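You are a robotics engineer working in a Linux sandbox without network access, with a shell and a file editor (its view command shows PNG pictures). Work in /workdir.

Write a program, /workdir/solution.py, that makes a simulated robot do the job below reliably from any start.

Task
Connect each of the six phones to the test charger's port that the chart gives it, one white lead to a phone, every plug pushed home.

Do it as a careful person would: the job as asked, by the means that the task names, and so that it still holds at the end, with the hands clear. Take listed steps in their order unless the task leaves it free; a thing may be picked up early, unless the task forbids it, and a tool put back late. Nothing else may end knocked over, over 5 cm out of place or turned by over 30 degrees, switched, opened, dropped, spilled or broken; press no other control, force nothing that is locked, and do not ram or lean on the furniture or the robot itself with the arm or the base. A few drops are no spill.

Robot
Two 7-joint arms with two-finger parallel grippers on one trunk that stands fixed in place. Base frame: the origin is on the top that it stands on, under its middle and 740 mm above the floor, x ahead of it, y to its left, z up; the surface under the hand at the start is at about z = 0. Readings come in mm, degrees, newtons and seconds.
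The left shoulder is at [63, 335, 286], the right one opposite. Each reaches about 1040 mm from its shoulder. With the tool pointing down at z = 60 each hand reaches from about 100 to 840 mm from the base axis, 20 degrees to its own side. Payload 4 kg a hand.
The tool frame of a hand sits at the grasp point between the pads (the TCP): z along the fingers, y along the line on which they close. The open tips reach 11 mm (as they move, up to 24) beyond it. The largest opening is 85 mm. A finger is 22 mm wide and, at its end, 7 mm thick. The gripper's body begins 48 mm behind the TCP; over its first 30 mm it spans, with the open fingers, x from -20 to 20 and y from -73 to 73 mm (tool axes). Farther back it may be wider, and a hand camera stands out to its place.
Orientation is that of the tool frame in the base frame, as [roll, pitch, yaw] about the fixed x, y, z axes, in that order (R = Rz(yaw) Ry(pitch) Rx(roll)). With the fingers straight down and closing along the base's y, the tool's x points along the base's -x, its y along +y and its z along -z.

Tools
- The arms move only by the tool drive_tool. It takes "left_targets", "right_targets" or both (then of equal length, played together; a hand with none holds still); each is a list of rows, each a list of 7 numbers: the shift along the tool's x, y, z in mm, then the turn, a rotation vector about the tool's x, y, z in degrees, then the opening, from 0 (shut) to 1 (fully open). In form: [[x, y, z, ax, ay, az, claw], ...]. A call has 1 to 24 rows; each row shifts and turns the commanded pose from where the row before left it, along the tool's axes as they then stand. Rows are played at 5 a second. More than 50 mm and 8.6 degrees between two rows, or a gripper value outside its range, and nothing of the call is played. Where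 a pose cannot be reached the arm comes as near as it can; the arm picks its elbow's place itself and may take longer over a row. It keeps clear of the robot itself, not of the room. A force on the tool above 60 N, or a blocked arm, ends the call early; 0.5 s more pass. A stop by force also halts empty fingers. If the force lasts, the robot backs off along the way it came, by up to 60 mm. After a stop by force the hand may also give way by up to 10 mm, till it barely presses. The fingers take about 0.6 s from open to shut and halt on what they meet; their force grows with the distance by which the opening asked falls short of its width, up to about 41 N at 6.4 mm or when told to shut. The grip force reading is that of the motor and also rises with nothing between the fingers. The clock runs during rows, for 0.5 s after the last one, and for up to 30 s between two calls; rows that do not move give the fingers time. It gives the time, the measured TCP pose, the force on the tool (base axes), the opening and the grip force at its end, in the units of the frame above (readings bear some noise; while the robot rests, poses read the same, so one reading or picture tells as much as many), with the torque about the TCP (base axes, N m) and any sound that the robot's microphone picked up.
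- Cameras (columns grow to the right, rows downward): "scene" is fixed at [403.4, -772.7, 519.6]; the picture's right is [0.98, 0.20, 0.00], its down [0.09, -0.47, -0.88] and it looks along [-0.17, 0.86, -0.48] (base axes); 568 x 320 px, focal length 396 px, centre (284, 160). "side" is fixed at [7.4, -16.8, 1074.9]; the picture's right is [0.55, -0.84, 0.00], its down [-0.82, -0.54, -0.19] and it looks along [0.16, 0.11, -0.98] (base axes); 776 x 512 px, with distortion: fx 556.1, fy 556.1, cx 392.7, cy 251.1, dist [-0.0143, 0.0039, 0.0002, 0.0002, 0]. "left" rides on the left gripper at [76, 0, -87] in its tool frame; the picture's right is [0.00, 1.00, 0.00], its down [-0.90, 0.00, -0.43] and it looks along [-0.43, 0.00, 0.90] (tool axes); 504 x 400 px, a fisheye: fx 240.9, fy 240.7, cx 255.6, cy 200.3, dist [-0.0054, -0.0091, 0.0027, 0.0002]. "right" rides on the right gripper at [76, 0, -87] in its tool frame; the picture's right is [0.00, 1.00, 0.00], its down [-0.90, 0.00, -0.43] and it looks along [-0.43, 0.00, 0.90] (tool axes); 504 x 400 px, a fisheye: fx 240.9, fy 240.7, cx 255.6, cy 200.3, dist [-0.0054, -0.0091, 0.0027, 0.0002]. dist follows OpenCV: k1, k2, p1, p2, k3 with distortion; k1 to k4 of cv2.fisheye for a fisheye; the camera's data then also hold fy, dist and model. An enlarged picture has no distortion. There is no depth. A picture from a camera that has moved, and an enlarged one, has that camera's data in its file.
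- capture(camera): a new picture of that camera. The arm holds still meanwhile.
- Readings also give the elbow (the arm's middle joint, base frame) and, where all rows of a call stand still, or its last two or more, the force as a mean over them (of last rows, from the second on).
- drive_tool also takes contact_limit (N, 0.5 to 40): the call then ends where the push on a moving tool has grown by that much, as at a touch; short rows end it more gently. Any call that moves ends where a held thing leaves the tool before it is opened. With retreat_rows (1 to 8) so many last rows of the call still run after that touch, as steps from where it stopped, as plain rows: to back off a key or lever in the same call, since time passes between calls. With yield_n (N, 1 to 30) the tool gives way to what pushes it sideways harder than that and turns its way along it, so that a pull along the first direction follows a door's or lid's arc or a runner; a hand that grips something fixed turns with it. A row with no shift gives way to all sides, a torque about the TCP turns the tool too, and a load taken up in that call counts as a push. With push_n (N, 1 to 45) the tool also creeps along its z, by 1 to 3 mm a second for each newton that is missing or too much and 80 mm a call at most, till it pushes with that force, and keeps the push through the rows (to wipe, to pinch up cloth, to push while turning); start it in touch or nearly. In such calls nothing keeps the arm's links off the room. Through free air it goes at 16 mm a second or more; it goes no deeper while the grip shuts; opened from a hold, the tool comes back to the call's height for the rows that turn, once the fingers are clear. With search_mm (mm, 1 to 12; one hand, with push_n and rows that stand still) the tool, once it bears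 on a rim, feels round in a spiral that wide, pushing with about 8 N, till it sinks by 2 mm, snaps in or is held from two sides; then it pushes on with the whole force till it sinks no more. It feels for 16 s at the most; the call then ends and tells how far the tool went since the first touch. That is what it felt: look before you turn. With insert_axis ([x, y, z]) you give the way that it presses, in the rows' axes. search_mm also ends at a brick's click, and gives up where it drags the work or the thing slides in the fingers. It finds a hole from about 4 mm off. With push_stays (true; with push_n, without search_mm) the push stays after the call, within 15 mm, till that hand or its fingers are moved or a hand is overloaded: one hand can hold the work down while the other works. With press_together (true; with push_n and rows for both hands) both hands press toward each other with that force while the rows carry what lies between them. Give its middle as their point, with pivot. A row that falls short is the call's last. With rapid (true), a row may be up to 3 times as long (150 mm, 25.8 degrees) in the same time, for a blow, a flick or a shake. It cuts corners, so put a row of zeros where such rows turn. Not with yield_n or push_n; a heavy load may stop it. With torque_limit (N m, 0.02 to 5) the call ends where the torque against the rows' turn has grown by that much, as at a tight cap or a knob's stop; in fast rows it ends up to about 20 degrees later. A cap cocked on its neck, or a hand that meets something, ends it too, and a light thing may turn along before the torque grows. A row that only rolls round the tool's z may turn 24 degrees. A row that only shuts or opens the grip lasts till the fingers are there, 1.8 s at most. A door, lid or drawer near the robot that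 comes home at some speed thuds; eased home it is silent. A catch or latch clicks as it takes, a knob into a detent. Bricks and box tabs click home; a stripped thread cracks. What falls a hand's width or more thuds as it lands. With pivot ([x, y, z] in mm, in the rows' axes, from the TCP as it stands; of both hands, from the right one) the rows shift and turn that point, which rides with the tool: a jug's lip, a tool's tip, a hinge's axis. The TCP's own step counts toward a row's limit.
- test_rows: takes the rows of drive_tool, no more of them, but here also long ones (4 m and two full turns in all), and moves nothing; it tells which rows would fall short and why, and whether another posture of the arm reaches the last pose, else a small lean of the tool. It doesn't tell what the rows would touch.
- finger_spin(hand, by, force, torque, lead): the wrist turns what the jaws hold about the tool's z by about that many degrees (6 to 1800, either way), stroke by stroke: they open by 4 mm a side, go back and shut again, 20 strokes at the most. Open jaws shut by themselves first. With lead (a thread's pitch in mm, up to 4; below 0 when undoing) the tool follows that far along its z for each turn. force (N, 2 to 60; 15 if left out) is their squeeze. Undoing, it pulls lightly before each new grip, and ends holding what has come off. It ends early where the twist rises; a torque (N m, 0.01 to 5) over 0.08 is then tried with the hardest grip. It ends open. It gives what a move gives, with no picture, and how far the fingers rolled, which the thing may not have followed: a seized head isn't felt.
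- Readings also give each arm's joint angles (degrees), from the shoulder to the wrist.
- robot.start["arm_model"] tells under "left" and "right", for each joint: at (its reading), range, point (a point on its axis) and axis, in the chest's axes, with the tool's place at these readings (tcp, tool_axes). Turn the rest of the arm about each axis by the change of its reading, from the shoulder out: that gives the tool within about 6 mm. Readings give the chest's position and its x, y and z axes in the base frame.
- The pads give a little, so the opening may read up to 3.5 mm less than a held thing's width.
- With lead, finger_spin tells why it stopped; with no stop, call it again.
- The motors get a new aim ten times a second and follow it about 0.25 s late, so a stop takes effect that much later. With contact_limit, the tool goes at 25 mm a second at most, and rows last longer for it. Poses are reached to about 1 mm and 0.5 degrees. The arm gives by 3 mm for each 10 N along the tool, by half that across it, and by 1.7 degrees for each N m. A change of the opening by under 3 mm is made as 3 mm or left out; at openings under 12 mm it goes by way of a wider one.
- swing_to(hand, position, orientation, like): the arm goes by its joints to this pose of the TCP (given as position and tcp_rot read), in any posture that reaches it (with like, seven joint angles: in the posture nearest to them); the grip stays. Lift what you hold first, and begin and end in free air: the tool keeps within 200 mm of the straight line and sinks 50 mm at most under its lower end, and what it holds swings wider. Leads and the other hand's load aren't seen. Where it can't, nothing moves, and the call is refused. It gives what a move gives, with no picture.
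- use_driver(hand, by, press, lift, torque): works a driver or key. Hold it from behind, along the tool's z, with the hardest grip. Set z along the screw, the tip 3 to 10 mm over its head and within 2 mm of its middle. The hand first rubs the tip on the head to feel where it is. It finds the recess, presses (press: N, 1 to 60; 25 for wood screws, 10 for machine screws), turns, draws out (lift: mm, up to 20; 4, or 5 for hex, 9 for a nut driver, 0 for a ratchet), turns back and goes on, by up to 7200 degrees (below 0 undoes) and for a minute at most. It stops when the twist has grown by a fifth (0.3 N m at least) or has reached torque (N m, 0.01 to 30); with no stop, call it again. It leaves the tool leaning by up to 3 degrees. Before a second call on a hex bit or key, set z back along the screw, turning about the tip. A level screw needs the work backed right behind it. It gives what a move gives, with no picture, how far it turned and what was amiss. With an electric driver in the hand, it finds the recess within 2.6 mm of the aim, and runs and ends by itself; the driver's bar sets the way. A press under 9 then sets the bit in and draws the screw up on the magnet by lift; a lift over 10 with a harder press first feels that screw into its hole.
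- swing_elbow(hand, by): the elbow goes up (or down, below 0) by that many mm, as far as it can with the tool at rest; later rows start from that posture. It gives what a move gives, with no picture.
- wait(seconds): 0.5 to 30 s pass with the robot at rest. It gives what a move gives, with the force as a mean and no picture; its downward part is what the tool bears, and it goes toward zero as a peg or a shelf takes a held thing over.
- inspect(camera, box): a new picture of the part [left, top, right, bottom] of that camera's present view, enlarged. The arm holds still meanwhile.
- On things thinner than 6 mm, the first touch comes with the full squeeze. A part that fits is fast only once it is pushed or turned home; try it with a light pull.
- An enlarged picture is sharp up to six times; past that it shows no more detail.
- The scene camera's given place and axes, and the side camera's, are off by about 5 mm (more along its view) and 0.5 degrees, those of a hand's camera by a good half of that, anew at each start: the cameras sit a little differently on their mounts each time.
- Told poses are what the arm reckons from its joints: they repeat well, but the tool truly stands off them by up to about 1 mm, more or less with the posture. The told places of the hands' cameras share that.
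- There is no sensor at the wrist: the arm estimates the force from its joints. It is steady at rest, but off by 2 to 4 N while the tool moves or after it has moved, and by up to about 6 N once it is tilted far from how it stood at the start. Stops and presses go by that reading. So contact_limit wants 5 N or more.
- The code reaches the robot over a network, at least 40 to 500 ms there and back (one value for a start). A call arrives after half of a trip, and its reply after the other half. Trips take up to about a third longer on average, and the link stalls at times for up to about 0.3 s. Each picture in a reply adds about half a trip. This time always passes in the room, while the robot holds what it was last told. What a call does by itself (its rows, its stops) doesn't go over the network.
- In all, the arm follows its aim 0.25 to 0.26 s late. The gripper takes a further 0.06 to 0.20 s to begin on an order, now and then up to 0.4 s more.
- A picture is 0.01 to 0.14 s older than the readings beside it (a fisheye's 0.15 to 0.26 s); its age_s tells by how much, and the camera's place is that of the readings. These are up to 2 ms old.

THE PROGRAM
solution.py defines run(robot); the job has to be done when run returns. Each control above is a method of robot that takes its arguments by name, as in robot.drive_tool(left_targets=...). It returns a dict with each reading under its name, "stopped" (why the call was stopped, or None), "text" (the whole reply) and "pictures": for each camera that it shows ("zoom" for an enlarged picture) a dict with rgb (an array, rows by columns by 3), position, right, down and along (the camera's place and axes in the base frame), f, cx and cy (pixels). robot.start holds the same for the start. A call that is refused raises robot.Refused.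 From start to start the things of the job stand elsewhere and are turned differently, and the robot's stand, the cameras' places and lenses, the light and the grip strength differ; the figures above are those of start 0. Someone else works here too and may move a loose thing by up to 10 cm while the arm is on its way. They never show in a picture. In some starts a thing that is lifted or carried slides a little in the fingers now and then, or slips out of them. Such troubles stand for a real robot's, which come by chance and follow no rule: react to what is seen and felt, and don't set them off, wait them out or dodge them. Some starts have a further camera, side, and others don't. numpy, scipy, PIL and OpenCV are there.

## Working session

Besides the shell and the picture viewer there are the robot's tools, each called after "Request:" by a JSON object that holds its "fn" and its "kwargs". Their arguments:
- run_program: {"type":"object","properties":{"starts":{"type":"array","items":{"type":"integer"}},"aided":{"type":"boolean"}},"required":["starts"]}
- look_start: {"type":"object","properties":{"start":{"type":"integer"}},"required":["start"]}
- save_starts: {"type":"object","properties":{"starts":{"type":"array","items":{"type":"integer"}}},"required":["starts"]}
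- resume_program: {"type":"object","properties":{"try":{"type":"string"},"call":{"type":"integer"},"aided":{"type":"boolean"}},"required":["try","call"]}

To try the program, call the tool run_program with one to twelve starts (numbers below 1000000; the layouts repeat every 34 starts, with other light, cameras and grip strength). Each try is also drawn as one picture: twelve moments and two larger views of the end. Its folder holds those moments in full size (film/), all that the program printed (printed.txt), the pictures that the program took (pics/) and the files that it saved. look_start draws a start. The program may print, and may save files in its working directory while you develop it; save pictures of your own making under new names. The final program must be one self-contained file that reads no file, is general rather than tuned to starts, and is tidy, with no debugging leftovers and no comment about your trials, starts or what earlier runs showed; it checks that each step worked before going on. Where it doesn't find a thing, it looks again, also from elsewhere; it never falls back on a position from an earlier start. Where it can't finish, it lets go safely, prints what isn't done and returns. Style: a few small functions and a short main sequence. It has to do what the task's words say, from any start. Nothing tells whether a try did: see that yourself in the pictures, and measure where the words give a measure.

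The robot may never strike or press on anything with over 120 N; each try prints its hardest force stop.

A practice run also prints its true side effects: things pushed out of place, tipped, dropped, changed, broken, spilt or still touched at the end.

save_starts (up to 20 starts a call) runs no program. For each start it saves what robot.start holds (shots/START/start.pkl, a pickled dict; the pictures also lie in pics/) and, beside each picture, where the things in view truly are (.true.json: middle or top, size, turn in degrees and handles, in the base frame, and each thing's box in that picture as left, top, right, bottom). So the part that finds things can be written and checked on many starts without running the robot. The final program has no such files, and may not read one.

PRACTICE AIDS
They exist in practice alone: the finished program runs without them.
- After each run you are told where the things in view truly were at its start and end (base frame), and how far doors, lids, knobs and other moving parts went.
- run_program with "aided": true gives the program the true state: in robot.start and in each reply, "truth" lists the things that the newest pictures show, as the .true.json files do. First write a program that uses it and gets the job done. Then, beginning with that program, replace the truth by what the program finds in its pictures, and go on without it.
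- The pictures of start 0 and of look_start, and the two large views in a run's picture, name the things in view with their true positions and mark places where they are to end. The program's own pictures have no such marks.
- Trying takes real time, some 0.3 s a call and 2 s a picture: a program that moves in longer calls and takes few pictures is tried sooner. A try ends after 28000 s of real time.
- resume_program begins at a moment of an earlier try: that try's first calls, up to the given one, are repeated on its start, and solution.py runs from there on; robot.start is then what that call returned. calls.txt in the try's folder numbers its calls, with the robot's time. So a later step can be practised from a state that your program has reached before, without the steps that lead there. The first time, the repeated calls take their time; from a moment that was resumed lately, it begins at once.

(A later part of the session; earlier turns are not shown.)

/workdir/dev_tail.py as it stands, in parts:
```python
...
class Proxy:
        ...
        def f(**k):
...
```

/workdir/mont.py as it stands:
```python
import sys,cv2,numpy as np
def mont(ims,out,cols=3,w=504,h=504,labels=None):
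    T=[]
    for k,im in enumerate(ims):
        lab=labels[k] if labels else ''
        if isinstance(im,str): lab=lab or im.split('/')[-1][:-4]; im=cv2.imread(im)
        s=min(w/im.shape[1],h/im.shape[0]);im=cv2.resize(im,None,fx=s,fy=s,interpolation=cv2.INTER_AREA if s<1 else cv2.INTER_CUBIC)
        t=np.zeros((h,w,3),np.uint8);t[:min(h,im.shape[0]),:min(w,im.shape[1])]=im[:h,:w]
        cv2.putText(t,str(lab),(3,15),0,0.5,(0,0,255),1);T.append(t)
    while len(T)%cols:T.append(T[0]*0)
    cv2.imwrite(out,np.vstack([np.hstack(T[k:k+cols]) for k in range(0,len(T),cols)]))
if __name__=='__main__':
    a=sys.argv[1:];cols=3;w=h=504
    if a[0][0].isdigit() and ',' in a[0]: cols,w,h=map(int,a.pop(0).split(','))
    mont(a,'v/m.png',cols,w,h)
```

```bash
cd /workdir && cat src/50_job*.py
```

```text
# ---------------------------------------------------------------- finding the way about

def calibrate(arm):
    """Corrects the place of a hand's camera, by a look at its open fingers."""
    error, fit = camera_error(arm.look([136, 140, 376, 380]), arm.tool)
    note("calibrate", arm.side, error, fit)
    if fit > 3:
        arm.mount = shift(*error) @ arm.mount


def survey(bench):
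    """Finds the phones, the charger, and which phone the chart gives each port."""
    bench.left.park()
    right, y = bench.right, 100
    for other in (100, 0, 200, 250, 50):
        right.go(pose(330, y, 300, 180, -42))
        view = right.look()
        phones, phones_fit, colours = find_phones(view)
        chart_fit, chart = find_chart(view, phones)
        note("survey", phones, phones_fit, chart_fit)
        middle = min(phones[1], 250)
        if abs(middle - y) < 60 and phones_fit > 1.3 and chart_fit > 0.6:
            right.go(pose(330, y, 300, 180, -22))
            bench.phones, bench.pairs = phones, pair_up(chart, colours)
            bench.charger = find_charger(right.look(), phones - [100, 0, 0])
            if bench.charger is not None:
                return
        y = middle if abs(middle - y) >= 60 else other
    raise Trouble("the phones, the chart and the charger were not all found")


def alike(plug, other, distance, angle):
    return np.linalg.norm(plug[:2] - other[:2]) < distance and abs((plug[2] - other[2] + 180) % 360 - 180) < angle


def lying(bench, view, reach, thing=PLUG):
    """The plugs, or the pieces of cord, on the table near the middle of a view."""
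    x, y = view.position[:2]
    return find_lying(view, thing, (max(x - reach, 20), min(x + reach, bench.phones[0] + 30)), (y - reach, y + reach))


def misses(bench, plug):
    return sum(alike(plug, missed, 30, 40) for missed in bench.missed)


def looks(bench):
    """Views of the table, one after another; the first three show nearly all of it."""
    left, right, y = bench.left, bench.right, bench.phones[1]
    for arm, spot in [(left, pose(280, y + 190, 260, 0)), (right, pose(230, min(y + 190, 260), 220, 90)),
                      (right, pose(230, y - 190, 220, -90)), (right, pose(260, min(y, 200), 260, 0)),
                      (right, pose(330, -150, 260, -90, 10)), (left, pose(300, y + 130, 260, -90, -25))]:
        arm.other.park()
        arm.go(spot)
        arm.set_claw(1)
        yield arm.look()


# ---------------------------------------------------------------- taking a lead from the table

# A style of grip: what speaks against it, how far ahead of the plug's middle it lies, how the hand is turned.
Style = namedtuple("Style", "penalty side ahead flip tilt skew", defaults=(0, 0, 0))
LIFTING = [Style(0, RIGHT, 14), Style(250, LEFT, -12), Style(250, LEFT, -12, 180)]
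REGAINING = [Style(0, LEFT, -12, flip) for flip in (0, 180)]
DRAGGING = [Style(900 + 3 * abs(tilt) + 2 * abs(skew), side, 0, flip, tilt, skew)
            for side in (LEFT, RIGHT) for flip, tilt, skew in grid([0, 180], [0, 20, -20, 35, -35], [0, 35, -35])]


def twins(plugs):
    """The leads that lie folded in a U: pairs of plugs side by side, first the left one as their tips point."""
    return [(plug, other) for plug in plugs for other in plugs
            if alike(np.r_[plug[:2] - 42 * turn("Z", plug[2])[:2, 1], plug[2]], other, 8, 12)]


def leg(plug):
    """Points from a folded lead's plug back to its bend."""
    return plug[:2] - np.arange(-20, 186, 5)[:, None] * turn("Z", plug[2])[:2, 0]


def penalty(bench, plug, plugs):
    """What speaks against taking a lead by this plug now.

    Leads on the left and near the charger come first, since finished cords will arch over them; a stray one there
    may even lie on a port.  A lead whose bend lies across another lead would carry that one along.  And a finished
    cord bows to the left, away from the free sockets, if the phone gets the left plug of the two.
    """
    def crossed(points):
        return np.exp(-(cdist(points, others).min(initial=np.inf) / 10) ** 2)

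    pairs = twins(plugs)
    own = next((pair for pair in pairs if any(plug is end for end in pair)), [plug])
    x, y, _ = np.mean(own, 0) - bench.charger
    cost = 1500 * misses(bench, plug) - 5 * x - 4000 * (y > 0)
    if len(own) == 1:
        return cost + 700 - 1500 * (x > -80)
    others = np.reshape([leg(end) for pair in pairs if pair is not own for end in pair], (-1, 2))
    bend = np.linspace(leg(own[0])[-6:], leg(own[1])[-6:], 9).reshape(-1, 2)
    return cost + 3000 * crossed(bend) + 700 * crossed(leg(plug)) + 150 * (plug is own[1])


def way_up(plug, style):
    """The grip on a lying plug and the way up from it, by the lane; a lead that is lifted comes clear of the table."""
    grip = (shift(*plug[:2]) @ pose(0, 0, 0, plug[2] + 180) @ shift(-style.ahead)
            @ turn("ZY", style.flip + style.skew, style.tilt) @ shift(11 * np.sign(style.tilt), 0, -24.3))
    if style in REGAINING:
        return [grip, above(grip, 100), above(grip, 140)]
    x, y = np.clip([LANE, SHOULDER[style.side][1] * 0.4 + 115] - grip[:2, 3], -120, 120)
    ways = [(x, y / 3, 180), (x, y, 380 if style in LIFTING else 260)]
    return [grip, above(grip, 100), *(within_reach(style.side, shift(*way) @ grip) for way in ways)]


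def down_and_up(plug, style):
    path = way_up(plug, style)
    return path[:0:-1] + path


def cheapest(bench, plugs, penalties, styles, tightest=680):
    """The plug and the style with the lowest penalties, counting also how little room they leave the arm.

    Unless told otherwise, no way is taken that is so tight as to put the hand right among the finished cords.
    """
    planners = {side: arm.planner(alone=True) for side, arm in bench.arms.items()}
    ways = [(cost + style.penalty + 400 * (style.side == LEFT and plug[1] < -200), plug, style)
            for plug, cost in zip(plugs, penalties) for style in styles]
    best, lowest = None, np.inf
    for cost, plug, style in sorted(ways, key=lambda way: way[0]):
        if cost < lowest:
            cramped = min(planners[style.side].starts(down_and_up(plug, style))[1], default=np.inf)
            if cramped < min(lowest - cost, tightest):
                best, lowest = (plug, style), cost + cramped
    return best


def back_out(arm, place, style, why):
    """Takes the open hand up from the table the way it came, and fails."""
    arm.set_claw(AJAR)
    arm.drive(above(arm.tool, 20), *way_up(place, style)[1:])
    raise Trouble(why)


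def hover(arm, place, style, thing=PLUG):
    """Brings the open fingers over a thing on the table; returns a close view, and where the thing lies in it."""
    arm.bench.missed.append(place)
    grip, *lift = way_up(place, style)
    arm.other.park()
    arm.set_claw(AJAR)
    arm.go(*down_and_up(place, style))
    arm.drive(*lift[-2::-1], above(grip, 60))
    view = arm.look()
    seen, fit = fit_lying(view, thing, place, [14, 14, 24], [7, 7, 6])
    note("pick", place, [seen], fit, tuple(style), run_up(view, seen, style.ahead))
    if fit < thing.enough - 0.05 or not arm.can_drive(*way_up(seen, style)[:2]):
        back_out(arm, place, style, "it no longer lies there")
    return view, seen


def pick(arm, place, style):
    """Takes a plug from the table and lifts its lead, or else drags it to where it can be lifted.

    The fingers land where the table is bare, and slide up to the plug.
    """
    view, plug = hover(arm, place, style)
    grip, *lift = way_up(plug, style)
    landing = grip
    if style in LIFTING:
        arm.claw, landing = 0.26, shift(*run_up(view, plug, style.ahead)) @ grip
    arm.drive(above(landing, 15))
    if not arm.drive(landing, grip, stride=8, contact_limit=15, may_stop=True):
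        arm.set_claw(0)
    note("closed", arm.side, arm.read("opening"), arm.read("contact_force"))
    if not arm.holds:
        back_out(arm, place, style, "the fingers did not get the plug")
    arm.bench.missed.pop()
    if style in DRAGGING or style in LIFTING and not arm.across:
        return drag(arm, plug, 50)
    arm.grip = np.linalg.solve(grip, shift(*plug[:2], 4) @ turn("ZYZ", plug[2], 90, 180))
    arm.drive(*lift, stride=25)


def drag(arm, place, least, lift=8):
    """Lifts what the fingers hold a bit, draws it some way over the table to where it can be taken, and lets go."""
    def path(way):
        return [above(arm.tool, lift), above(shift(*way) @ arm.tool, 8), above(shift(*way) @ arm.tool, 1)]

    bench = arm.bench
    ways = [way for way in grid(range(-150, 151, 50), range(-150, 151, 50), [0])
            if np.linalg.norm(way) >= least and place[0] + way[0] < bench.charger[0] - 70
            and bench.within_cord(place + way, 270) and arm.can_drive(*path(way), above(path(way)[-1], 100))]
    best = cheapest(bench, [place + way for way in ways], [np.linalg.norm(way) / 4 for way in ways],
                    REGAINING if 1 in bench.plugged else LIFTING)
    note("drag", best, lift)
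    if not best or not arm.across:
        bench.missed.append(best[0] if best else place)
    if best:
        arm.drive(*path(best[0] - place), stride=20, contact_limit=12, may_stop=True)
    arm.set_claw(AJAR)
    arm.drive(above(arm.tool, 100))


def spread(bench, views, plugs, tries):
    """Pulls a lead aside by the topmost strand of its cord, to part plugs that lie too close to be seen or taken."""
    cords = [cord for view in views for cord in lying(bench, view, 300, CORD)]
    penalties = [500 * misses(bench, cord) + 600 * (sum(alike(cord, other, 15, 20) for other in cords) == 1)
                 + 2 * sum(abs(np.linalg.norm(cord[:2] - plug[:2]) - 140) for plug in plugs) for cord in cords]
    best = cheapest(bench, cords, penalties, DRAGGING)
    if not best:
        raise Trouble("no lead was found within reach")
    arm = bench.arms[best[1].side]
    _, cord = hover(arm, *best, CORD)
    for height in (21, 14, 7, 0):
        arm.set_claw(0.22)
        arm.drive(above(way_up(cord, best[1])[0], height), stride=15, contact_limit=20, may_stop=True)
        arm.set_claw(0)
        note("closed on cord", height, arm.read("opening"))
        if arm.read("opening") > 0.8:  # a cord is soft, and may be held although the fingers seem to be shut
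            break
    drag(arm, cord, 120, 220 if tries % 2 and arm.can_drive(above(arm.tool, 220)) else 8)


def take_lead(bench, port, tries):
    """Leaves a lead hanging from a hand by one plug, or at least lays one out better."""
    views, plugs, best = [], [], None
    for view in looks(bench):
        views.append(view)
        plugs += [new for new in lying(bench, view, 300) if not any(alike(new, old, 12, 25) for old in plugs)]
        if len(views) >= 3:
            best = cheapest(bench, plugs, [penalty(bench, plug, plugs) for plug in plugs], LIFTING + DRAGGING)
        if best and not misses(bench, best[0]):
            break
    note("plugs", len(views), [plug.round() for plug in plugs])
    bench.lying = plugs
    if not best or misses(bench, best[0]) and tries % 2 == 0:
        return spread(bench, views, best[:1] if best else [], tries)
    pick(bench.arms[best[1].side], *best)


def regain_second_plug(bench, port, tries):
    """The left hand picks up a lead's second plug, which has fallen to the table; or a hand drags it into the open."""
    left, spot = bench.left, catch_spot(bench, port)[:3, 3]
    bench.right.park()
    left.set_claw(1)
    left.go(pose(LANE, spot[1] + (0, 80, -80)[tries % 3], 300, 0))
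    plugs = [plug for plug in lying(bench, left.look(), 250)
             if bench.within_cord(plug, 350) and not any(alike(plug, old, 15, 25) for old in bench.lying)]
    note("regain", plugs)
    penalties = [1000 * misses(bench, plug) + np.linalg.norm(plug[:2] - spot[:2]) for plug in plugs]
    best = cheapest(bench, plugs, penalties, REGAINING + DRAGGING, tightest=np.inf)
    if not best:
        raise Trouble("the second plug was not found within reach")
    pick(bench.arms[best[1].side], *best)


def put_down(bench, port=None, tries=0):
    """Lays what the hands hold on the table, drawing it out along the lane."""
    for arm in (bench.right, bench.left):
        if arm.holds:
            if not arm.other.holds:
                arm.other.park()
            x, y, z = arm.tool[:3, 3]
            over = shift(LANE - 30 - x) @ arm.tool
            downs = [shift(0, slant * (z - height) * np.sign(100 - y), height - z) @ over
                     for height, slant in grid([50, 100, 150], [0.7, 0.3])]
            arm.drive(*next(([over, down] for down in downs if arm.can_drive(over, down)), []), stride=25)
            arm.let_go(70)


# ---------------------------------------------------------------- from hand to hand

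ACROSS = shift(14, 0, 17) @ turn("YZ", -90, 180)  # a plug in the right hand, which holds it across its front
BEHIND = 23  # how far behind a plug's middle the left hand takes it
SEATED = 12  # how high a plug's middle stands over its socket when it is home
FINGERS = [196, 160, 316, 280]  # the part of a hand camera's picture that shows what lies between the fingers
GIVING = pose(LANE, 160, 455, 90, 60) @ shift(-14, 0, -20)  # where the right hand offers a lead's first plug
FIRST_SIDE, SECOND_SIDE = (1, -1, 0), (-1, 1, 0)  # where the left hand best has its camera as it takes each plug


def seated(socket, yaw):
    """The pose in which the left hand has a plug home in a socket."""
    return socket @ pose(0, 0, SEATED + BEHIND, yaw)


def catch_spot(bench, port):
    """Where a lead's second plug hangs to be caught, and waits while the first is plugged in."""
    return shift(LANE, min(bench.phone(port)[1, 3], bench.port(port)[1, 3]) - 40, 125) @ pose(0, 0, 0, 0)


def catching(plug):
    """The right hand's pose on a hanging plug; it comes from the right."""
    return plug @ turn("Z", 90) @ np.linalg.inv(ACROSS)


def hanging(bench, port, yaw, offsets=(0, 0, 0)):
    """The left hand's pose in which its lead hangs down to be caught, if its lower plug hangs off by so much."""
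    return within_reach(LEFT, catch_spot(bench, port) @ turn("Z", -yaw) @ shift(*np.subtract([40, 0, -345], offsets)))


def overlap(hand, plug):
    """How far a hand's fingertips reach beyond a plug's middle, toward its tip."""
    return (grid([-11, 11], [-14, 14], [24], [1]) @ np.linalg.solve(plug, hand).T)[:, 2].max()


def askew(arm):
    """Whether the left hand holds its plug too badly to push it home."""
    x, _, depth = arm.grip[:3, 3]
    return abs(x) > 4.5 or depth > BEHIND + 5 or abs(arm.grip[0, 2]) > 0.18 or abs(arm.read("opening") - WIDE) > 0.9


def find_between(arm, frame):
    """The offsets from a frame of the plug between a hand's fingers, as both hands' cameras show it."""
    views = [hand.look(FINGERS) for hand in arm.bench.arms.values()]
    offsets, fit = locate_plug(views, frame, (11, 1.5, 12, 2, 40, 0 if arm.across else 90), arm.twist)
    note("held by", arm.side, arm.read("opening"), offsets, fit)
    return offsets if fit > 0.42 else [0, 0, 0, 0, 0, arm.twist]


def take_over(bench, side, *then):
    """The left hand takes the right hand's plug from behind, across its width; the cord slips between its fingers."""
    def approach(offsets):
        lean = np.clip(offsets[4], -8, 9)  # there is no room for the arm and its camera to follow more
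        hand = facing(moved(frame, [*offsets[:4], lean, offsets[5]]), side) @ shift(z=-BEHIND)
        hand = hand @ shift(z=min(2 - overlap(hand, frame), 0))
        path = [hand @ shift(x, 0, z) for x, z in ((25, -70), (25, -20), (12, -6), (0, 0))]
        left.go(path[0], hand, *then)
        return path

    left, right, frame = bench.left, bench.right, bench.right.tool @ ACROSS
    left.set_claw(AJAR)
    approach([0, 0, 0, 0, 0, right.twist])
    offsets = find_between(right, frame)
    left.drive(*approach(offsets)[1:], stride=20)
    left.grasp()
    plug = np.linalg.solve(left.tool, moved(frame, offsets))
    left.grip = shift(plug[0, 3], 0, plug[2, 3]) @ turn("Y", np.degrees(np.arcsin(plug[0, 2])))
    right.set_claw(AJAR)


def pass_first_plug(bench, port, tries):
    if not np.allclose(bench.right.tool, GIVING, atol=10):
        bench.left.park()
        bench.right.go(GIVING, GIVING @ shift(z=-90))
    take_over(bench, FIRST_SIDE)
    bench.right.let_go(90)


def pass_second_plug(bench, port, tries):
    home = seated(bench.port(port), 180)
    take_over(bench, SECOND_SIDE, above(home, 70), home, within_reach(LEFT, above(home, 200)))
    bench.right.let_go(180)


def pass_back(bench, port, tries):
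    """The right hand takes the left hand's plug crosswise, so that it can hand it over straight."""
    left, right, tethered = bench.left, bench.right, bench.plugged[port]
    if right.holds:
        left.go(shift(-60, 0, 60) @ seated(bench.phone(port), 0), near=ANY)
        left.go(hanging(bench, port, 0), near=ANY)
        right.let_go(180)
    level = catching(catch_spot(bench, port)) if tethered else pose(LANE, 140, 360, 90, 60)
    if abs(left.grip[0, 2]) > 0.9:  # picked up from the table
        take, side = above(level, 0 if tethered else 40) @ turn("Z", -90), (0, 0, 1)
    else:
        take, side = level, SECOND_SIDE if tethered else FIRST_SIDE
    plug = facing(take @ ACROSS @ turn("Z", 90), side)
    hold = plug @ np.linalg.inv(left.grip)
    if not tethered:
        right.park()
    left.go(hold, hold @ shift(z=-70), near=ANY if tethered else 0)
    right.set_claw(AJAR)
    right.go(take @ shift(z=-110), take, *[level] * tethered)
    right.drive(take @ shift(z=-60))
    seen = moved(plug, find_between(left, plug))
    take = shift(*seen[:3, 3] - plug[:3, 3]) @ take @ shift(-np.clip(overlap(hold, seen) + 1, 0, 14))
    right.drive(take @ shift(z=-40), take, stride=20)
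    right.grasp()
    left.let_go(70)
    if tethered:
        left.drive(above(left.tool, 60))
        right.drive(level)


def sight_hanging(bench, port, hand, again=False):
    """Hangs the lead from the left hand before the right one; returns how its lower plug lies off the catch spot."""
    left, right, spot = bench.left, bench.right, catch_spot(bench, port)
    home, grip = seated(bench.phone(port), 0), catching(spot)
    viewpoints = [grip @ shift(45, 60, -60), grip @ shift(10, 0, -55)]
    if again:
        right.drive(right.tool @ shift(z=-60))
    else:
        right.go(pose(LANE + 60, min(spot[1, 3], 160) - 200, 260, 90, 90), *viewpoints, grip, grip @ shift(z=-180))
    left.go(hand, shift(-60, 0, 60) @ home, above(home, 30), home, near=ANY if again else 90)
    right.claw, views = 1, []
    for viewpoint, settling in zip(viewpoints, (4, 0.5)):
        right.drive(viewpoint)
        bench.call("wait", seconds=settling)
        views.append(right.look([156, 120, 356, 320]))
    offsets, fit = locate_plug(views, spot, (22, 35, 18, 15, 15, 90), count=20000, held=False)
    if fit < 0.6 or abs(offsets[3:5]).max() > 14:
        offsets, fit = locate_plug(views, spot, (80, 80, 85, 60, 60, 90), count=500000, held=False)
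    note("hanging at", offsets, fit)
    if fit < 0.56:
        right.drive(right.tool @ shift(z=-60))
        raise Trouble("the hanging plug was not seen")
    return offsets


def catch_second_plug(bench, port, tries):
    """The right hand takes the hanging plug across its thickness; the left hand untwists and centres it for that."""
    right, spot, yaw = bench.right, catch_spot(bench, port), (0, 60, -60)[tries % 3]
    offsets = sight_hanging(bench, port, hanging(bench, port, yaw))
    if abs(offsets[5]) > 35 or np.linalg.norm(offsets[:3]) > 40:
        untwisted = np.clip((yaw + offsets[5] + 90) % 180 - 90, -70, 70)
        hand = hanging(bench, port, untwisted, turn("Z", yaw)[:3, :3] @ offsets[:3])
        offsets = sight_hanging(bench, port, hand, again=True)
    upright = catching(moved(spot, [*offsets[:3], 0, 0, 0]))
    grip = catching(moved(spot, [*offsets[:3], *np.clip(offsets[3:5], [-35, -45], [0, 45]), 0]))
    if not right.can_drive(grip @ shift(z=-45), grip, upright):
        grip = upright
    right.claw = AJAR
    right.drive(grip @ shift(z=-45), grip, stride=20)
    right.grasp()
    right.drive(upright)


# ---------------------------------------------------------------- plugging in

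SIGHT = [214, 178, 298, 262]  # the part of the left camera's picture that shows a held plug and its socket
CLEAR = 290  # a height of the hand at which its fingers are over the finished cords


def touch(arm, home):
    """Lowers the plug till it bears on something; returns how high over home the hand then is."""
    arm.drive(above(home, TIP - 6), contact_limit=6, may_stop=True)
    return arm.tool[2, 3] - home[2, 3]


def sweep(arm, start, end):
    """Pushes a stray plug off a port with the tip of the held one, between two poses that would put that home."""
    arm.drive(above(start, TIP + 15), above(start, TIP + 4), above(end, TIP + 4), contact_limit=6, may_stop=True)
    arm.drive(above(arm.tool, 15))


def aim(arm, socket, yaw):
    """The pose that puts the held plug home: from a look at both, a touch beside the socket, and a close look."""
    def home(x=0, y=0):
        return socket @ pose(x, y, SEATED, yaw) @ np.linalg.inv(arm.grip)

    def measure(longer):
        arm.grip = find_held(view, tool, shift(z=longer) @ arm.grip)
        if askew(arm):
            raise Trouble("the plug sits askew in the fingers")

    arm.drive(above(seated(socket, yaw), 30))
    view, tool = arm.look(SIGHT), arm.tool
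    seen, fit = find_socket(view, socket, 12)
    note("socket", seen[:3, 3], fit)
    socket, span = (seen, 4) if fit > 0.6 else (socket, 12)
    measure(0)
    if fit <= 0.6 and socket[2, 3] < PHONE_TOP:
        for y in (0, -15):
            sweep(arm, home(-45, y), home(6, y))
    arm.drive(above(home(y=-15), TIP + 8))
    measure(touch(arm, home(y=-15)) - TIP)
    arm.drive(above(arm.tool, 2))
    arm.drive(above(home(y=12), TIP + 2), stride=10, contact_limit=10, may_stop=True)  # brushes cords aside
    arm.drive(above(home(), TIP + 2) @ shift(-4.5), stride=10)
    socket, fit = find_socket(arm.look(SIGHT), socket, span)
    note("close", socket[:3, 3] - seen[:3, 3], fit)
    if fit <= 0.6:
        raise Trouble("the socket was not seen")
    return home()


def push_home(arm, home):
    """Sets the plug on its socket and pushes ever harder, as long as its tip is in the mouth, till it is right down."""
    def snapped():
        return arm.bench.sounds.count("snap") > snaps

    def push(force):
        """Returns how deep the tip then is."""
        goal = arm.tool if snapped() else above(home, arm.tool[2, 3] - home[2, 3])
        arm.drive(*[goal] * 4, push_n=force, may_stop=True)
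        note("pushed", force, (np.linalg.inv(home) @ arm.tool)[:3, 3], arm.read("contact_force"))
        return TIP - (arm.tool[2, 3] - home[2, 3])

    snaps = arm.bench.sounds.count("snap")
    home = shift(y=(SHOULDER[arm.side][1] - home[1, 3]) / 700) @ home  # an outstretched arm strays outward as it sinks
    arm.drive(above(home, TIP + 2), stride=10)
    arm.drive(above(home, TIP + 2))
    touch(arm, home)
    note("touch", (np.linalg.inv(home) @ arm.tool)[:3, 3])
    for force in range(14, 45, 6):
        on_rim = push(force) < 1.2 and force > 14 and push(5) < 2  # the tip may still slip in while the push is eased
        if snapped() or on_rim or np.linalg.norm(arm.tool[:2, 3] - home[:2, 3]) > 3:
            break
    if not snapped():
        push(5)
    if not snapped():
        raise Trouble("the plug did not go home")
    for force in range(max(force + 6, 26), 45, 6):  # it snaps a little before it is right down
        if push(force) > TIP - 1.2:
            break
    push(5)


def withdraw(arm, home):
    """Takes the open hand gently up from a plug; if the cord catches on it, the hand works itself free."""
    for claw in (AJAR, 0.65, 0.22, 0.65, 0.85, AJAR):
        arm.set_claw(claw)
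        if not arm.drive(above(home, 50), stride=2.2, contact_limit=5, may_stop=True):
            break
        note("caught low", arm.tool[:3, 3], arm.read("contact_force"))
        arm.drive(above(arm.tool, -3))
    for back, twist in ((0, 0), (90, 45), (50, 45), (90, 0), (50, 0)):
        low = shift(-back, -back, 50) @ home @ turn("Z", twist)
        path = [above(home, 50), low, within_reach(LEFT, above(low, CLEAR - low[2, 3]))]
        if not back or arm.can_drive(*path):
            arm.drive(path[0])
            if not arm.drive(*path[1:], stride=3, contact_limit=6, may_stop=True):
                return
            note("caught", arm.tool[:3, 3], arm.read("contact_force"))
    raise Trouble("the cord has caught on the left hand")


def plug_in(bench, port, socket, yaw):
    """Pushes the left hand's plug home, and lets go of it."""
    left = bench.left
    try:
        home = aim(left, socket, yaw)
        push_home(left, home)
    except Trouble:
        left.drive(above(left.tool, 25))
        raise
    bench.plugged[port] += 1
    left.set_claw(AJAR)
    withdraw(left, home)


def plug_phone(bench, port, tries):
    bench.left.drive(shift(-60, 0, 60) @ seated(bench.phone(port), 0))
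    plug_in(bench, port, bench.phone(port), 0)


def plug_charger(bench, port, tries):
    left = bench.left
    left.drive(above(seated(bench.port(port), 180), 70))
    charger = find_charger(left.look(), bench.charger)
    if charger is not None and not alike(charger, bench.charger, 10, 4):
        bench.charger = charger
        left.drive(above(seated(bench.port(port), 180), 70))
    plug_in(bench, port, bench.port(port), 180)
    overview(bench)


# ---------------------------------------------------------------- the job

def next_step(bench, port, history):
    """The step that follows from what the hands hold; another way is taken after three failures in a row."""
    def stuck(step):
        return history[-3:] == [step] * 3

    left, right, plugged = bench.left.holds, bench.right.holds, bench.plugged[port]
    if left:
        step = plug_charger if plugged else plug_phone if right else catch_second_plug
        if stuck(pass_back) or stuck(step) and history.count(step) > 5:
            return put_down
        return pass_back if askew(bench.left) or stuck(step) else step
    if right:
        step = pass_second_plug if plugged else pass_first_plug
        return put_down if stuck(step) else step
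    return regain_second_plug if plugged else take_lead


def recover(bench):
    """After a failed step: opens the empty hands, and backs them off the table and the other hand."""
    bench.call("wait", seconds=1)
    for arm in (bench.left, bench.right):
        if not arm.holds:
            arm.set_claw(AJAR)
            if min(arm.tool[2, 3], np.linalg.norm(arm.tool[:3, 3] - arm.other.tool[:3, 3])) < 60:
                arm.let_go(70)


def connect(bench, port):
    history = []
    while bench.plugged[port] < 2:
        if len(history) == 40:
            raise Trouble("too many steps failed")
        step, pops = next_step(bench, port, history), bench.sounds.count("pop")
        note("---", port + 1, step.__name__)
        try:
            step(bench, port, history.count(step))
        except (Trouble, bench.robot.Refused) as trouble:
            print(f"Port {port + 1}: {trouble}")
            note("TROUBLE", port + 1, step.__name__, trouble)
            recover(bench)
        if bench.sounds.count("pop") > pops and bench.plugged[port]:
            print(f"Port {port + 1}: a plug came out again, most likely the one that went in last")
            note("TROUBLE", port + 1, "popped")
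            bench.sounds.remove("pop")
            bench.plugged[port] -= 1
        history.append(step)


def clear(bench):
    """Puts down what the hands still hold, and takes them away."""
    for step in (lambda: put_down(bench), bench.left.park, bench.right.park):
        with suppress(Trouble, bench.robot.Refused):
            step()


def run(robot):
    bench = Bench(robot)
    try:
        calibrate(bench.left)
        calibrate(bench.right)
        survey(bench)
        note(save_state(bench, 0))
        for port in sorted(range(6), key=lambda port: -catch_spot(bench, port)[1, 3]):
            connect(bench, port)
    except (Trouble, robot.Refused) as trouble:
        print(f"Giving up: {trouble}")
        note("GIVING UP", trouble)
    clear(bench)
    unfinished = [port + 1 for port in range(6) if bench.plugged[port] < 2]
    print(f"Not connected: ports {unfinished}" if unfinished else "All twelve plugs snapped home.")
    if "pop" in bench.sounds:
        print("A plug was heard to come out again, and has not been put back.")
    note("FINISHED", bench.plugged, bench.sounds.count("pop"))
```

```bash
cd /workdir && cat mp.py && python3 mp.py 177 332,336,340,345,331,339,344,349
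```

```text
import glob,sys
from mont import mont
d=sorted(glob.glob('runs/*_start'+sys.argv[1]))[-1] if '_' not in sys.argv[1] else 'runs/'+sys.argv[1]
fs=sorted(glob.glob(d+'/pics/*.png'))[eval('slice('+(sys.argv[2] if len(sys.argv)>2 else 'None')+')')]
mont(fs,'v/m.png',4,480,440,[f.split('/')[-1] for f in fs])Traceback (most recent call last):
  File "/workdir/mp.py", line 4, in <module>
    fs=sorted(glob.glob(d+'/pics/*.png'))[eval('slice('+(sys.argv[2] if len(sys.argv)>2 else 'None')+')')]
                                          ~~~~^^^^^^^^^^^^^^^^^^^^^^^^^^^^^^^^^^^^^^^^^^^^^^^^^^^^^^^^^^^
  File "<string>", line 1, in <module>
TypeError: slice expected at most 3 arguments, got 8
```

View /workdir/v/m.png

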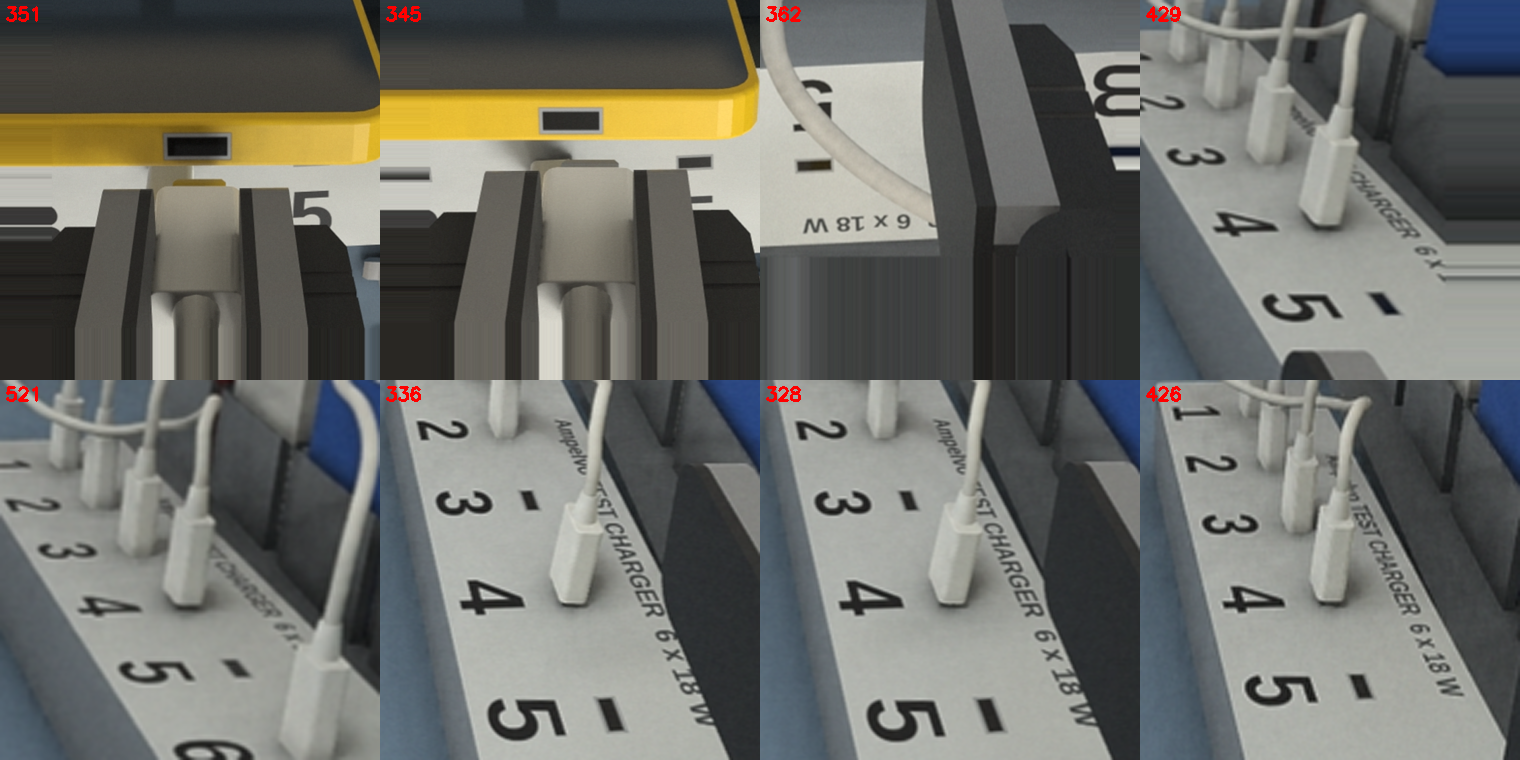

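```bash
cd /workdir && python3 - <<'E'
from mont import mont
d='runs/041_start177/pics/'
fs=[d+n+'.png' for n in '332_zoom 336_zoom 340_zoom 345_zoom 330_left 338_left 343_left 348_left'.split()]
mont(fs,'v/m.png',4,480,440,[f.split('/')[-1] for f in fs])
E
```

```text
(no output)
```

View /workdir/v/m.png

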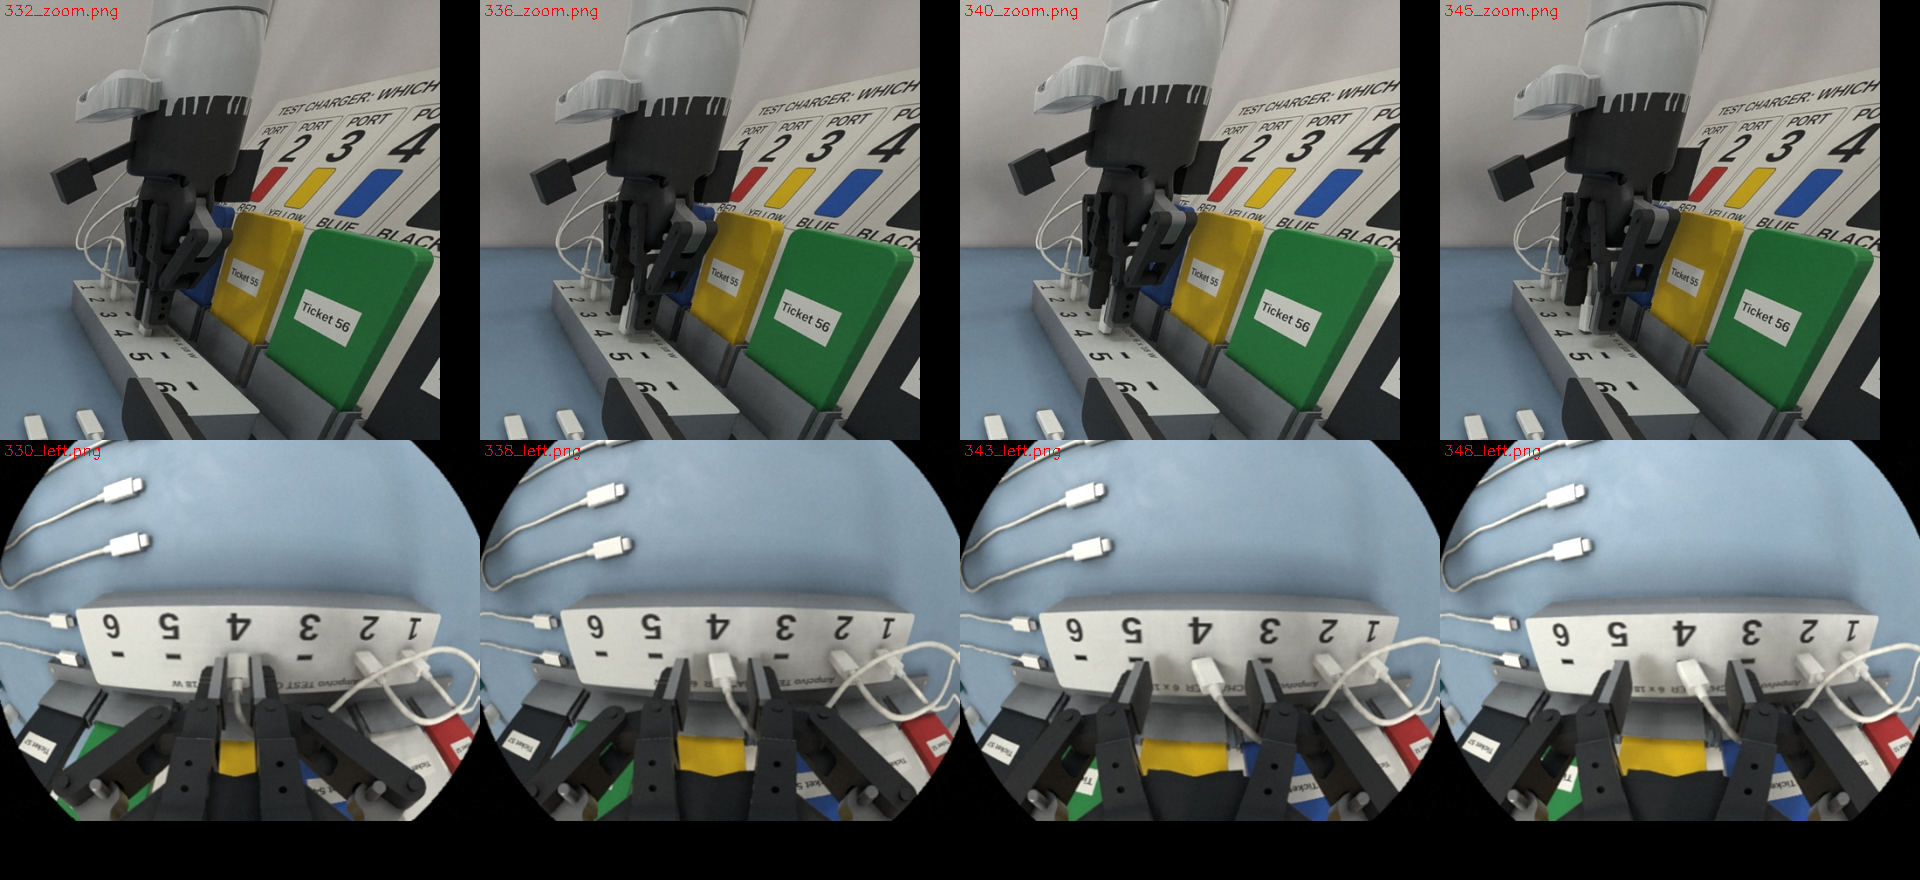

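```bash
cd /workdir && python3 - <<'E'
import cv2,numpy as np
d='runs/041_start177/pics/'
ims=[cv2.resize(cv2.imread(d+n+'.png')[190:400,150:440],None,fx=2.6,fy=2.6,interpolation=cv2.INTER_CUBIC) for n in '330_left 334_left 338_left 343_left'.split()]
ims=[np.clip((i/255.)**0.6*255,0,255).astype('uint8') for i in ims]
cv2.imwrite('v/m.png',np.vstack([np.hstack(ims[:2]),np.hstack(ims[2:])]))
E
grep -c "caught low" runs/03[1-9]_start*/log.txt | awk -F: '{s+=$2; n++} END {print s, n}'; cat src/30_arm*.py
```

```text
29 64


# ---------------------------------------------------------------- postures

UPPER_ARM, FOREARM, HAND = 421, 314.5, 309.5
SHOULDER = {LEFT: np.array([60, 335, 286]), RIGHT: np.array([60, -335, 286])}
SENSE = {LEFT: np.array([-1, 1, 1, 1, 1, 1, 1]), RIGHT: np.array([1, 1, -1, 1, -1, 1, -1])}
JOINT_LIMITS = np.array([175, 126, 175, 145, 175, 117, 175])
JOINT_MARGINS = np.array([10, 10, 10, 2, 10, 6, 10])
# Balls (x, y, z, radius) in the tool frame that enclose the wrist, the hand and its camera.
HAND_BALLS = np.array([[0, 0, -255, 47], [0, 0, -200, 47], [0, 0, -150, 47], [0, 0, -105, 45], [-30, 0, -100, 27],
                       [50, 0, -98, 27], [78, 0, -98, 27], [0, 45, -68, 20], [0, -45, -68, 20], [0, 0, -25, 22],
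                       [0, 12, 5, 12], [0, -12, 5, 12]])


def chain(side, joints):
    """For postures in rows: the joints' places and axes, and the tool's place and axes."""
    place, axes = np.tile(SHOULDER[side], (len(joints), 1)), np.tile(np.eye(3), (len(joints), 1, 1))
    places, hinges = [], []
    for joint, length in enumerate((0, 0, UPPER_ARM, 0, FOREARM, 0, HAND)):
        hinge = np.eye(3)[2 - joint % 2] * SENSE[side][joint]
        places.append(place)
        hinges.append(axes @ hinge)
        axes = axes @ Rotation.from_rotvec(joints[:, joint, None] * hinge, degrees=True).as_matrix()
        place = place + length * axes[:, :, 2]
    return np.stack(places, 1), np.stack(hinges, 1), place, axes * [-1, -1, 1]


def postures(side, goal):
    """Joint angles that put the tool at a pose, for all the places of the elbow."""
    wrist = goal[:3, 3] - HAND * goal[:3, 2] - SHOULDER[side]
    reach = np.linalg.norm(wrist)
    if not UPPER_ARM - FOREARM < reach < UPPER_ARM + FOREARM:
        return np.zeros((0, 7))
    along = (UPPER_ARM ** 2 + reach ** 2 - FOREARM ** 2) / (2 * reach)
    up = np.cross(np.cross(wrist, [0, 0, 1]), wrist)
    up *= np.sqrt(UPPER_ARM ** 2 - along ** 2) / np.linalg.norm(up)
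    swivels = Rotation.from_rotvec(np.outer(np.arange(-88, 90, 5), wrist / reach), degrees=True)
    upper = (wrist * along / reach + swivels.apply(up)) / UPPER_ARM
    lower = (wrist - upper * UPPER_ARM) / FOREARM
    bend = np.arccos(upper[0] @ lower[0])
    hinge = np.cross(upper, lower) / np.sin(bend)
    frames = [Rotation.from_matrix(np.stack([np.cross(hinge, link), hinge, link], -1)) for link in (upper, lower)]
    last = frames[1].inv() * Rotation.from_matrix(goal[:3, :3] * [-1, -1, 1])
    angles = np.degrees(np.c_[frames[0].as_euler("ZYZ"), np.full(len(upper), bend), last.as_euler("ZYZ")])
    for first in (0, 4):
        flipped = angles.copy()
        flipped[:, first:first + 3] = angles[:, first:first + 3] * [1, -1, 1] + [180, 0, 180]
        angles = np.vstack([angles, flipped])
    angles = (angles * SENSE[side] + 180) % 360 - 180
    return angles[(abs(angles) < JOINT_LIMITS - JOINT_MARGINS).all(1)]


def follow(side, joints, goal):
    """Where postures come to when the tool takes a short step to a pose, moving the joints least."""
    for _ in range(3):
        places, hinges, place, axes = chain(side, joints)
        error = np.c_[goal[:3, 3] - place, 1000 * Rotation.from_matrix(goal[:3, :3] @ axes.swapaxes(1, 2)).as_rotvec()]
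        rates = np.concatenate([np.cross(hinges, place[:, None] - places), 1000 * hinges], 2)
        change = rates @ np.linalg.solve(rates.swapaxes(1, 2) @ rates + 10 * np.eye(6), error[..., None])
        joints = joints + np.degrees(change[..., 0])
    return joints, (np.linalg.norm(error, axis=1) < 3) & (abs(joints) < JOINT_LIMITS - JOINT_MARGINS).all(1)


def balls(side, joints):
    """For postures in rows, the middles of balls that enclose the arm; and their radii."""
    places, _, place, axes = chain(side, joints)
    links = [places[:, a] + (places[:, b] - places[:, a]) * part
             for a, b in ((0, 3), (3, 5)) for part in np.arange(2, 9) / 8]
    hand = place[:, None] + HAND_BALLS[:, :3] @ axes.swapaxes(1, 2)
    return np.concatenate([np.stack(links, 1), hand], 1), np.r_[[52] * 7, [47] * 7, HAND_BALLS[:, 3]]


def base(side):
    return np.linspace(SHOULDER[side] * [1, 1, 0], SHOULDER[side], 6)


def furniture(phones, ports):
    """Boxes (lowest corner, highest corner) that the arms have to keep out of."""
    (x, y), far = phones[:2], 3000
    return np.array([
        [[-far, -far, -far], [far, far, -20]],  # table
        [[-far, y + 475, -far], [far, far, far]],  # left wall
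        [[-far, -far, -far], [-190, far, far]],  # behind the robot
        [[x + 270, -far, -far], [far, far, far]],  # front wall
        [[x + 80, y - 280, 0], [far, y + 280, 150]], [[x + 150, y - 280, 0], [far, y + 280, 275]],  # chart
        [[x + 20, -far, 0], [far, y - 280, 130]],  # bottles and cards
        [[x - 255, y - 660, 0], [x + 20, y - 410, 33]],  # caddy
        [[x - 6, y - 235, 0], [x + 6, y + 235, PHONE_TOP]], [[x - 18, y - 245, 0], [x + 18, y + 245, 45]],  # rack
        [[-100, -28, 0], [85, 28, 75]], [[-100, -30, 0], [10, 30, 1100]],  # the camera's pole
        *([port - [35, 31, CHARGER_TOP], port + [35, 31, 0]] for port in ports)])


def arch(port, phone):
    """The box round a finished cord, which rises from its sockets and bows to the left."""
    return [np.minimum(port, phone) - [60, 30, CHARGER_TOP], np.maximum(port, phone) + [40, 90, 90]]


def box_gaps(boxes, middles, radii):
    outside = np.maximum(boxes[:, 0] - middles[:, :, None], middles[:, :, None] - boxes[:, 1])
    return np.linalg.norm(np.maximum(outside, 0), axis=3).min(2, initial=np.inf) - radii


class Planner:
    """Finds ways for an arm.

    They keep out of the boxes, off the other arm's balls, within a lead's length of what holds that lead's other end,
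    and as far as can be clear of the arches.
    """

    def __init__(self, side, joints, boxes, arches, others, anchors, farthest):
        self.side, self.joints, self.anchors, self.farthest = side, joints, anchors, farthest
        self.boxes, self.arches, self.others = boxes, arches, others

    def gaps(self, joints):
        middles, radii = balls(self.side, joints)
        apart = np.linalg.norm(middles[:, :, None] - self.others[:, :3], axis=3) - self.others[:, 3]
        trunk = np.concatenate([middles[:, :4], np.tile(base(self.side), (len(joints), 1, 1))], 1)
        own = np.linalg.norm(middles[:, -12:, None] - trunk[:, None], axis=3).min(2) - 50 - radii[-12:]
        slack = LEAD - cdist(middles[:, -1], self.anchors)
        return np.c_[slack, own, box_gaps(self.boxes, middles, radii), apart.min(2) - radii]

    def snarl(self, joints):
        return crowding(np.maximum(box_gaps(self.arches, *balls(self.side, joints)), 0))

    def starts(self, goals, starts=None):
        """Postures for the first goal from which the tool can go straight on through the rest, and their costs."""
        starts = ends = postures(self.side, goals[0]) if starts is None else starts
        costs = np.zeros((len(starts), 2))
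        for step in steps(goals[0], goals):
            if not len(starts):
                break
            ends, reached = follow(self.side, ends, step)
            gaps = self.gaps(ends)[:, :-8]  # the hands themselves may meet
            strain = 2 * np.maximum(abs(ends) - JOINT_LIMITS + 25, 0).sum(1)
            costs = np.maximum(costs, np.c_[crowding(gaps) + strain, self.snarl(ends)])
            starts, ends, costs = (part[reached & (gaps.min(1) > 0)] for part in (starts, ends, costs))
        return starts, costs.sum(1)

    def swing_costs(self, vias, ends, room):
        """The costs of swings by the joints through one posture to another; infinite where they lack room."""
        here, there = chain(self.side, self.joints[None])[2], chain(self.side, ends)[2]
        costs, closest = 0, np.minimum(np.minimum(self.gaps(self.joints[None]), self.gaps(ends)) - 3, room)
        for part in np.linspace(0.05, 0.95, 19):
            between = vias + (self.joints - vias) * max(1 - 2 * part, 0) + (ends - vias) * max(2 * part - 1, 0)
            tools, gaps = chain(self.side, between)[2], self.gaps(between)
            astray = np.linalg.norm(tools - here - (there - here) * part, axis=1)
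            sunk = np.maximum(np.minimum(here, there) - tools, 0)[:, 2]
            beyond = np.maximum(tools[:, 0] - self.farthest, 0)
            costs += crowding(gaps) + self.snarl(between) + (astray / 40) ** 2 + (sunk / 15) ** 2 + (beyond / 8) ** 2
            costs[(gaps < closest)[:, :-8].any(1)] = np.inf
        return costs / 8 + (abs(vias - self.joints).max(1) + abs(ends - vias).max(1)) / 5

    def route(self, goals, attempt):
        """Postures to swing through to the first goal, or none; later attempts take more and more of a detour."""
        ends, costs = self.starts(goals)
        if not len(ends):
            return []
        costs += abs(ends[:, 0:6:2]).sum(1) / 4 - chain(self.side, ends)[0][:, 3, 2] / 5
        random, order = np.random.default_rng(attempt), np.argsort(costs + abs(ends - self.joints).max(1) / 5)
        tried = np.r_[order[:0 if attempt else 60], random.choice(order[:20 * attempt + 20], 250)]
        sizes = np.r_[[0] * (len(tried) - 250), np.linspace(5 * attempt + 5, 45, 250)]
        detours = random.normal(size=(len(tried), 7)) * sizes[:, None]
        vias = np.clip((self.joints + ends[tried]) / 2 + detours, 3 - JOINT_LIMITS, JOINT_LIMITS - 3)
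        costs = costs[tried] + self.swing_costs(vias, ends[tried], 25 - 7 * attempt) + 15 * detours.any(1)
        best = costs.argmin()
        if np.isinf(costs[best]):
            return []
        if detours[best].any():
            return self.stages(self.joints, vias[best]) + self.stages(vias[best], ends[tried[best]])
        return self.stages(self.joints, ends[tried[best]])

    def stages(self, start, end):
        """Cuts a swing into parts, each of which keeps the tool near a straight line."""
        tools = chain(self.side, np.linspace(start, end, 13))[2]
        astray = np.linalg.norm(tools - np.linspace(tools[0], tools[-1], 13), axis=1).max()
        if astray < 160 and tools[:, 2].min() > tools[[0, -1], 2].min() - 35:
            return [end]
        return self.stages(start, (start + end) / 2) + self.stages((start + end) / 2, end)


def crowding(gaps):
    return 60 * np.exp(-gaps / 20).sum(1)


def obstacle(side, joints):
    """Balls (x, y, z, radius) that enclose an arm: six for its base, then the rest."""
    middles, radii = balls(side, joints[None])
    return np.c_[np.vstack([base(side), middles[0]]), np.r_[[48] * 6, radii]]


def within_reach(side, goal):
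    """The goal, with the hand leaning out from the shoulder if it is far away."""
    wrist = goal[:3, 3] - HAND * goal[:3, 2] - SHOULDER[side]
    bearing, lean = np.degrees(np.arctan2(wrist[1], wrist[0])), np.clip((np.linalg.norm(wrist) - 600) / 5, 0, 30)
    return shift(*goal[:3, 3]) @ turn("ZYZ", bearing, -lean, -bearing) @ shift(*-goal[:3, 3]) @ goal
```

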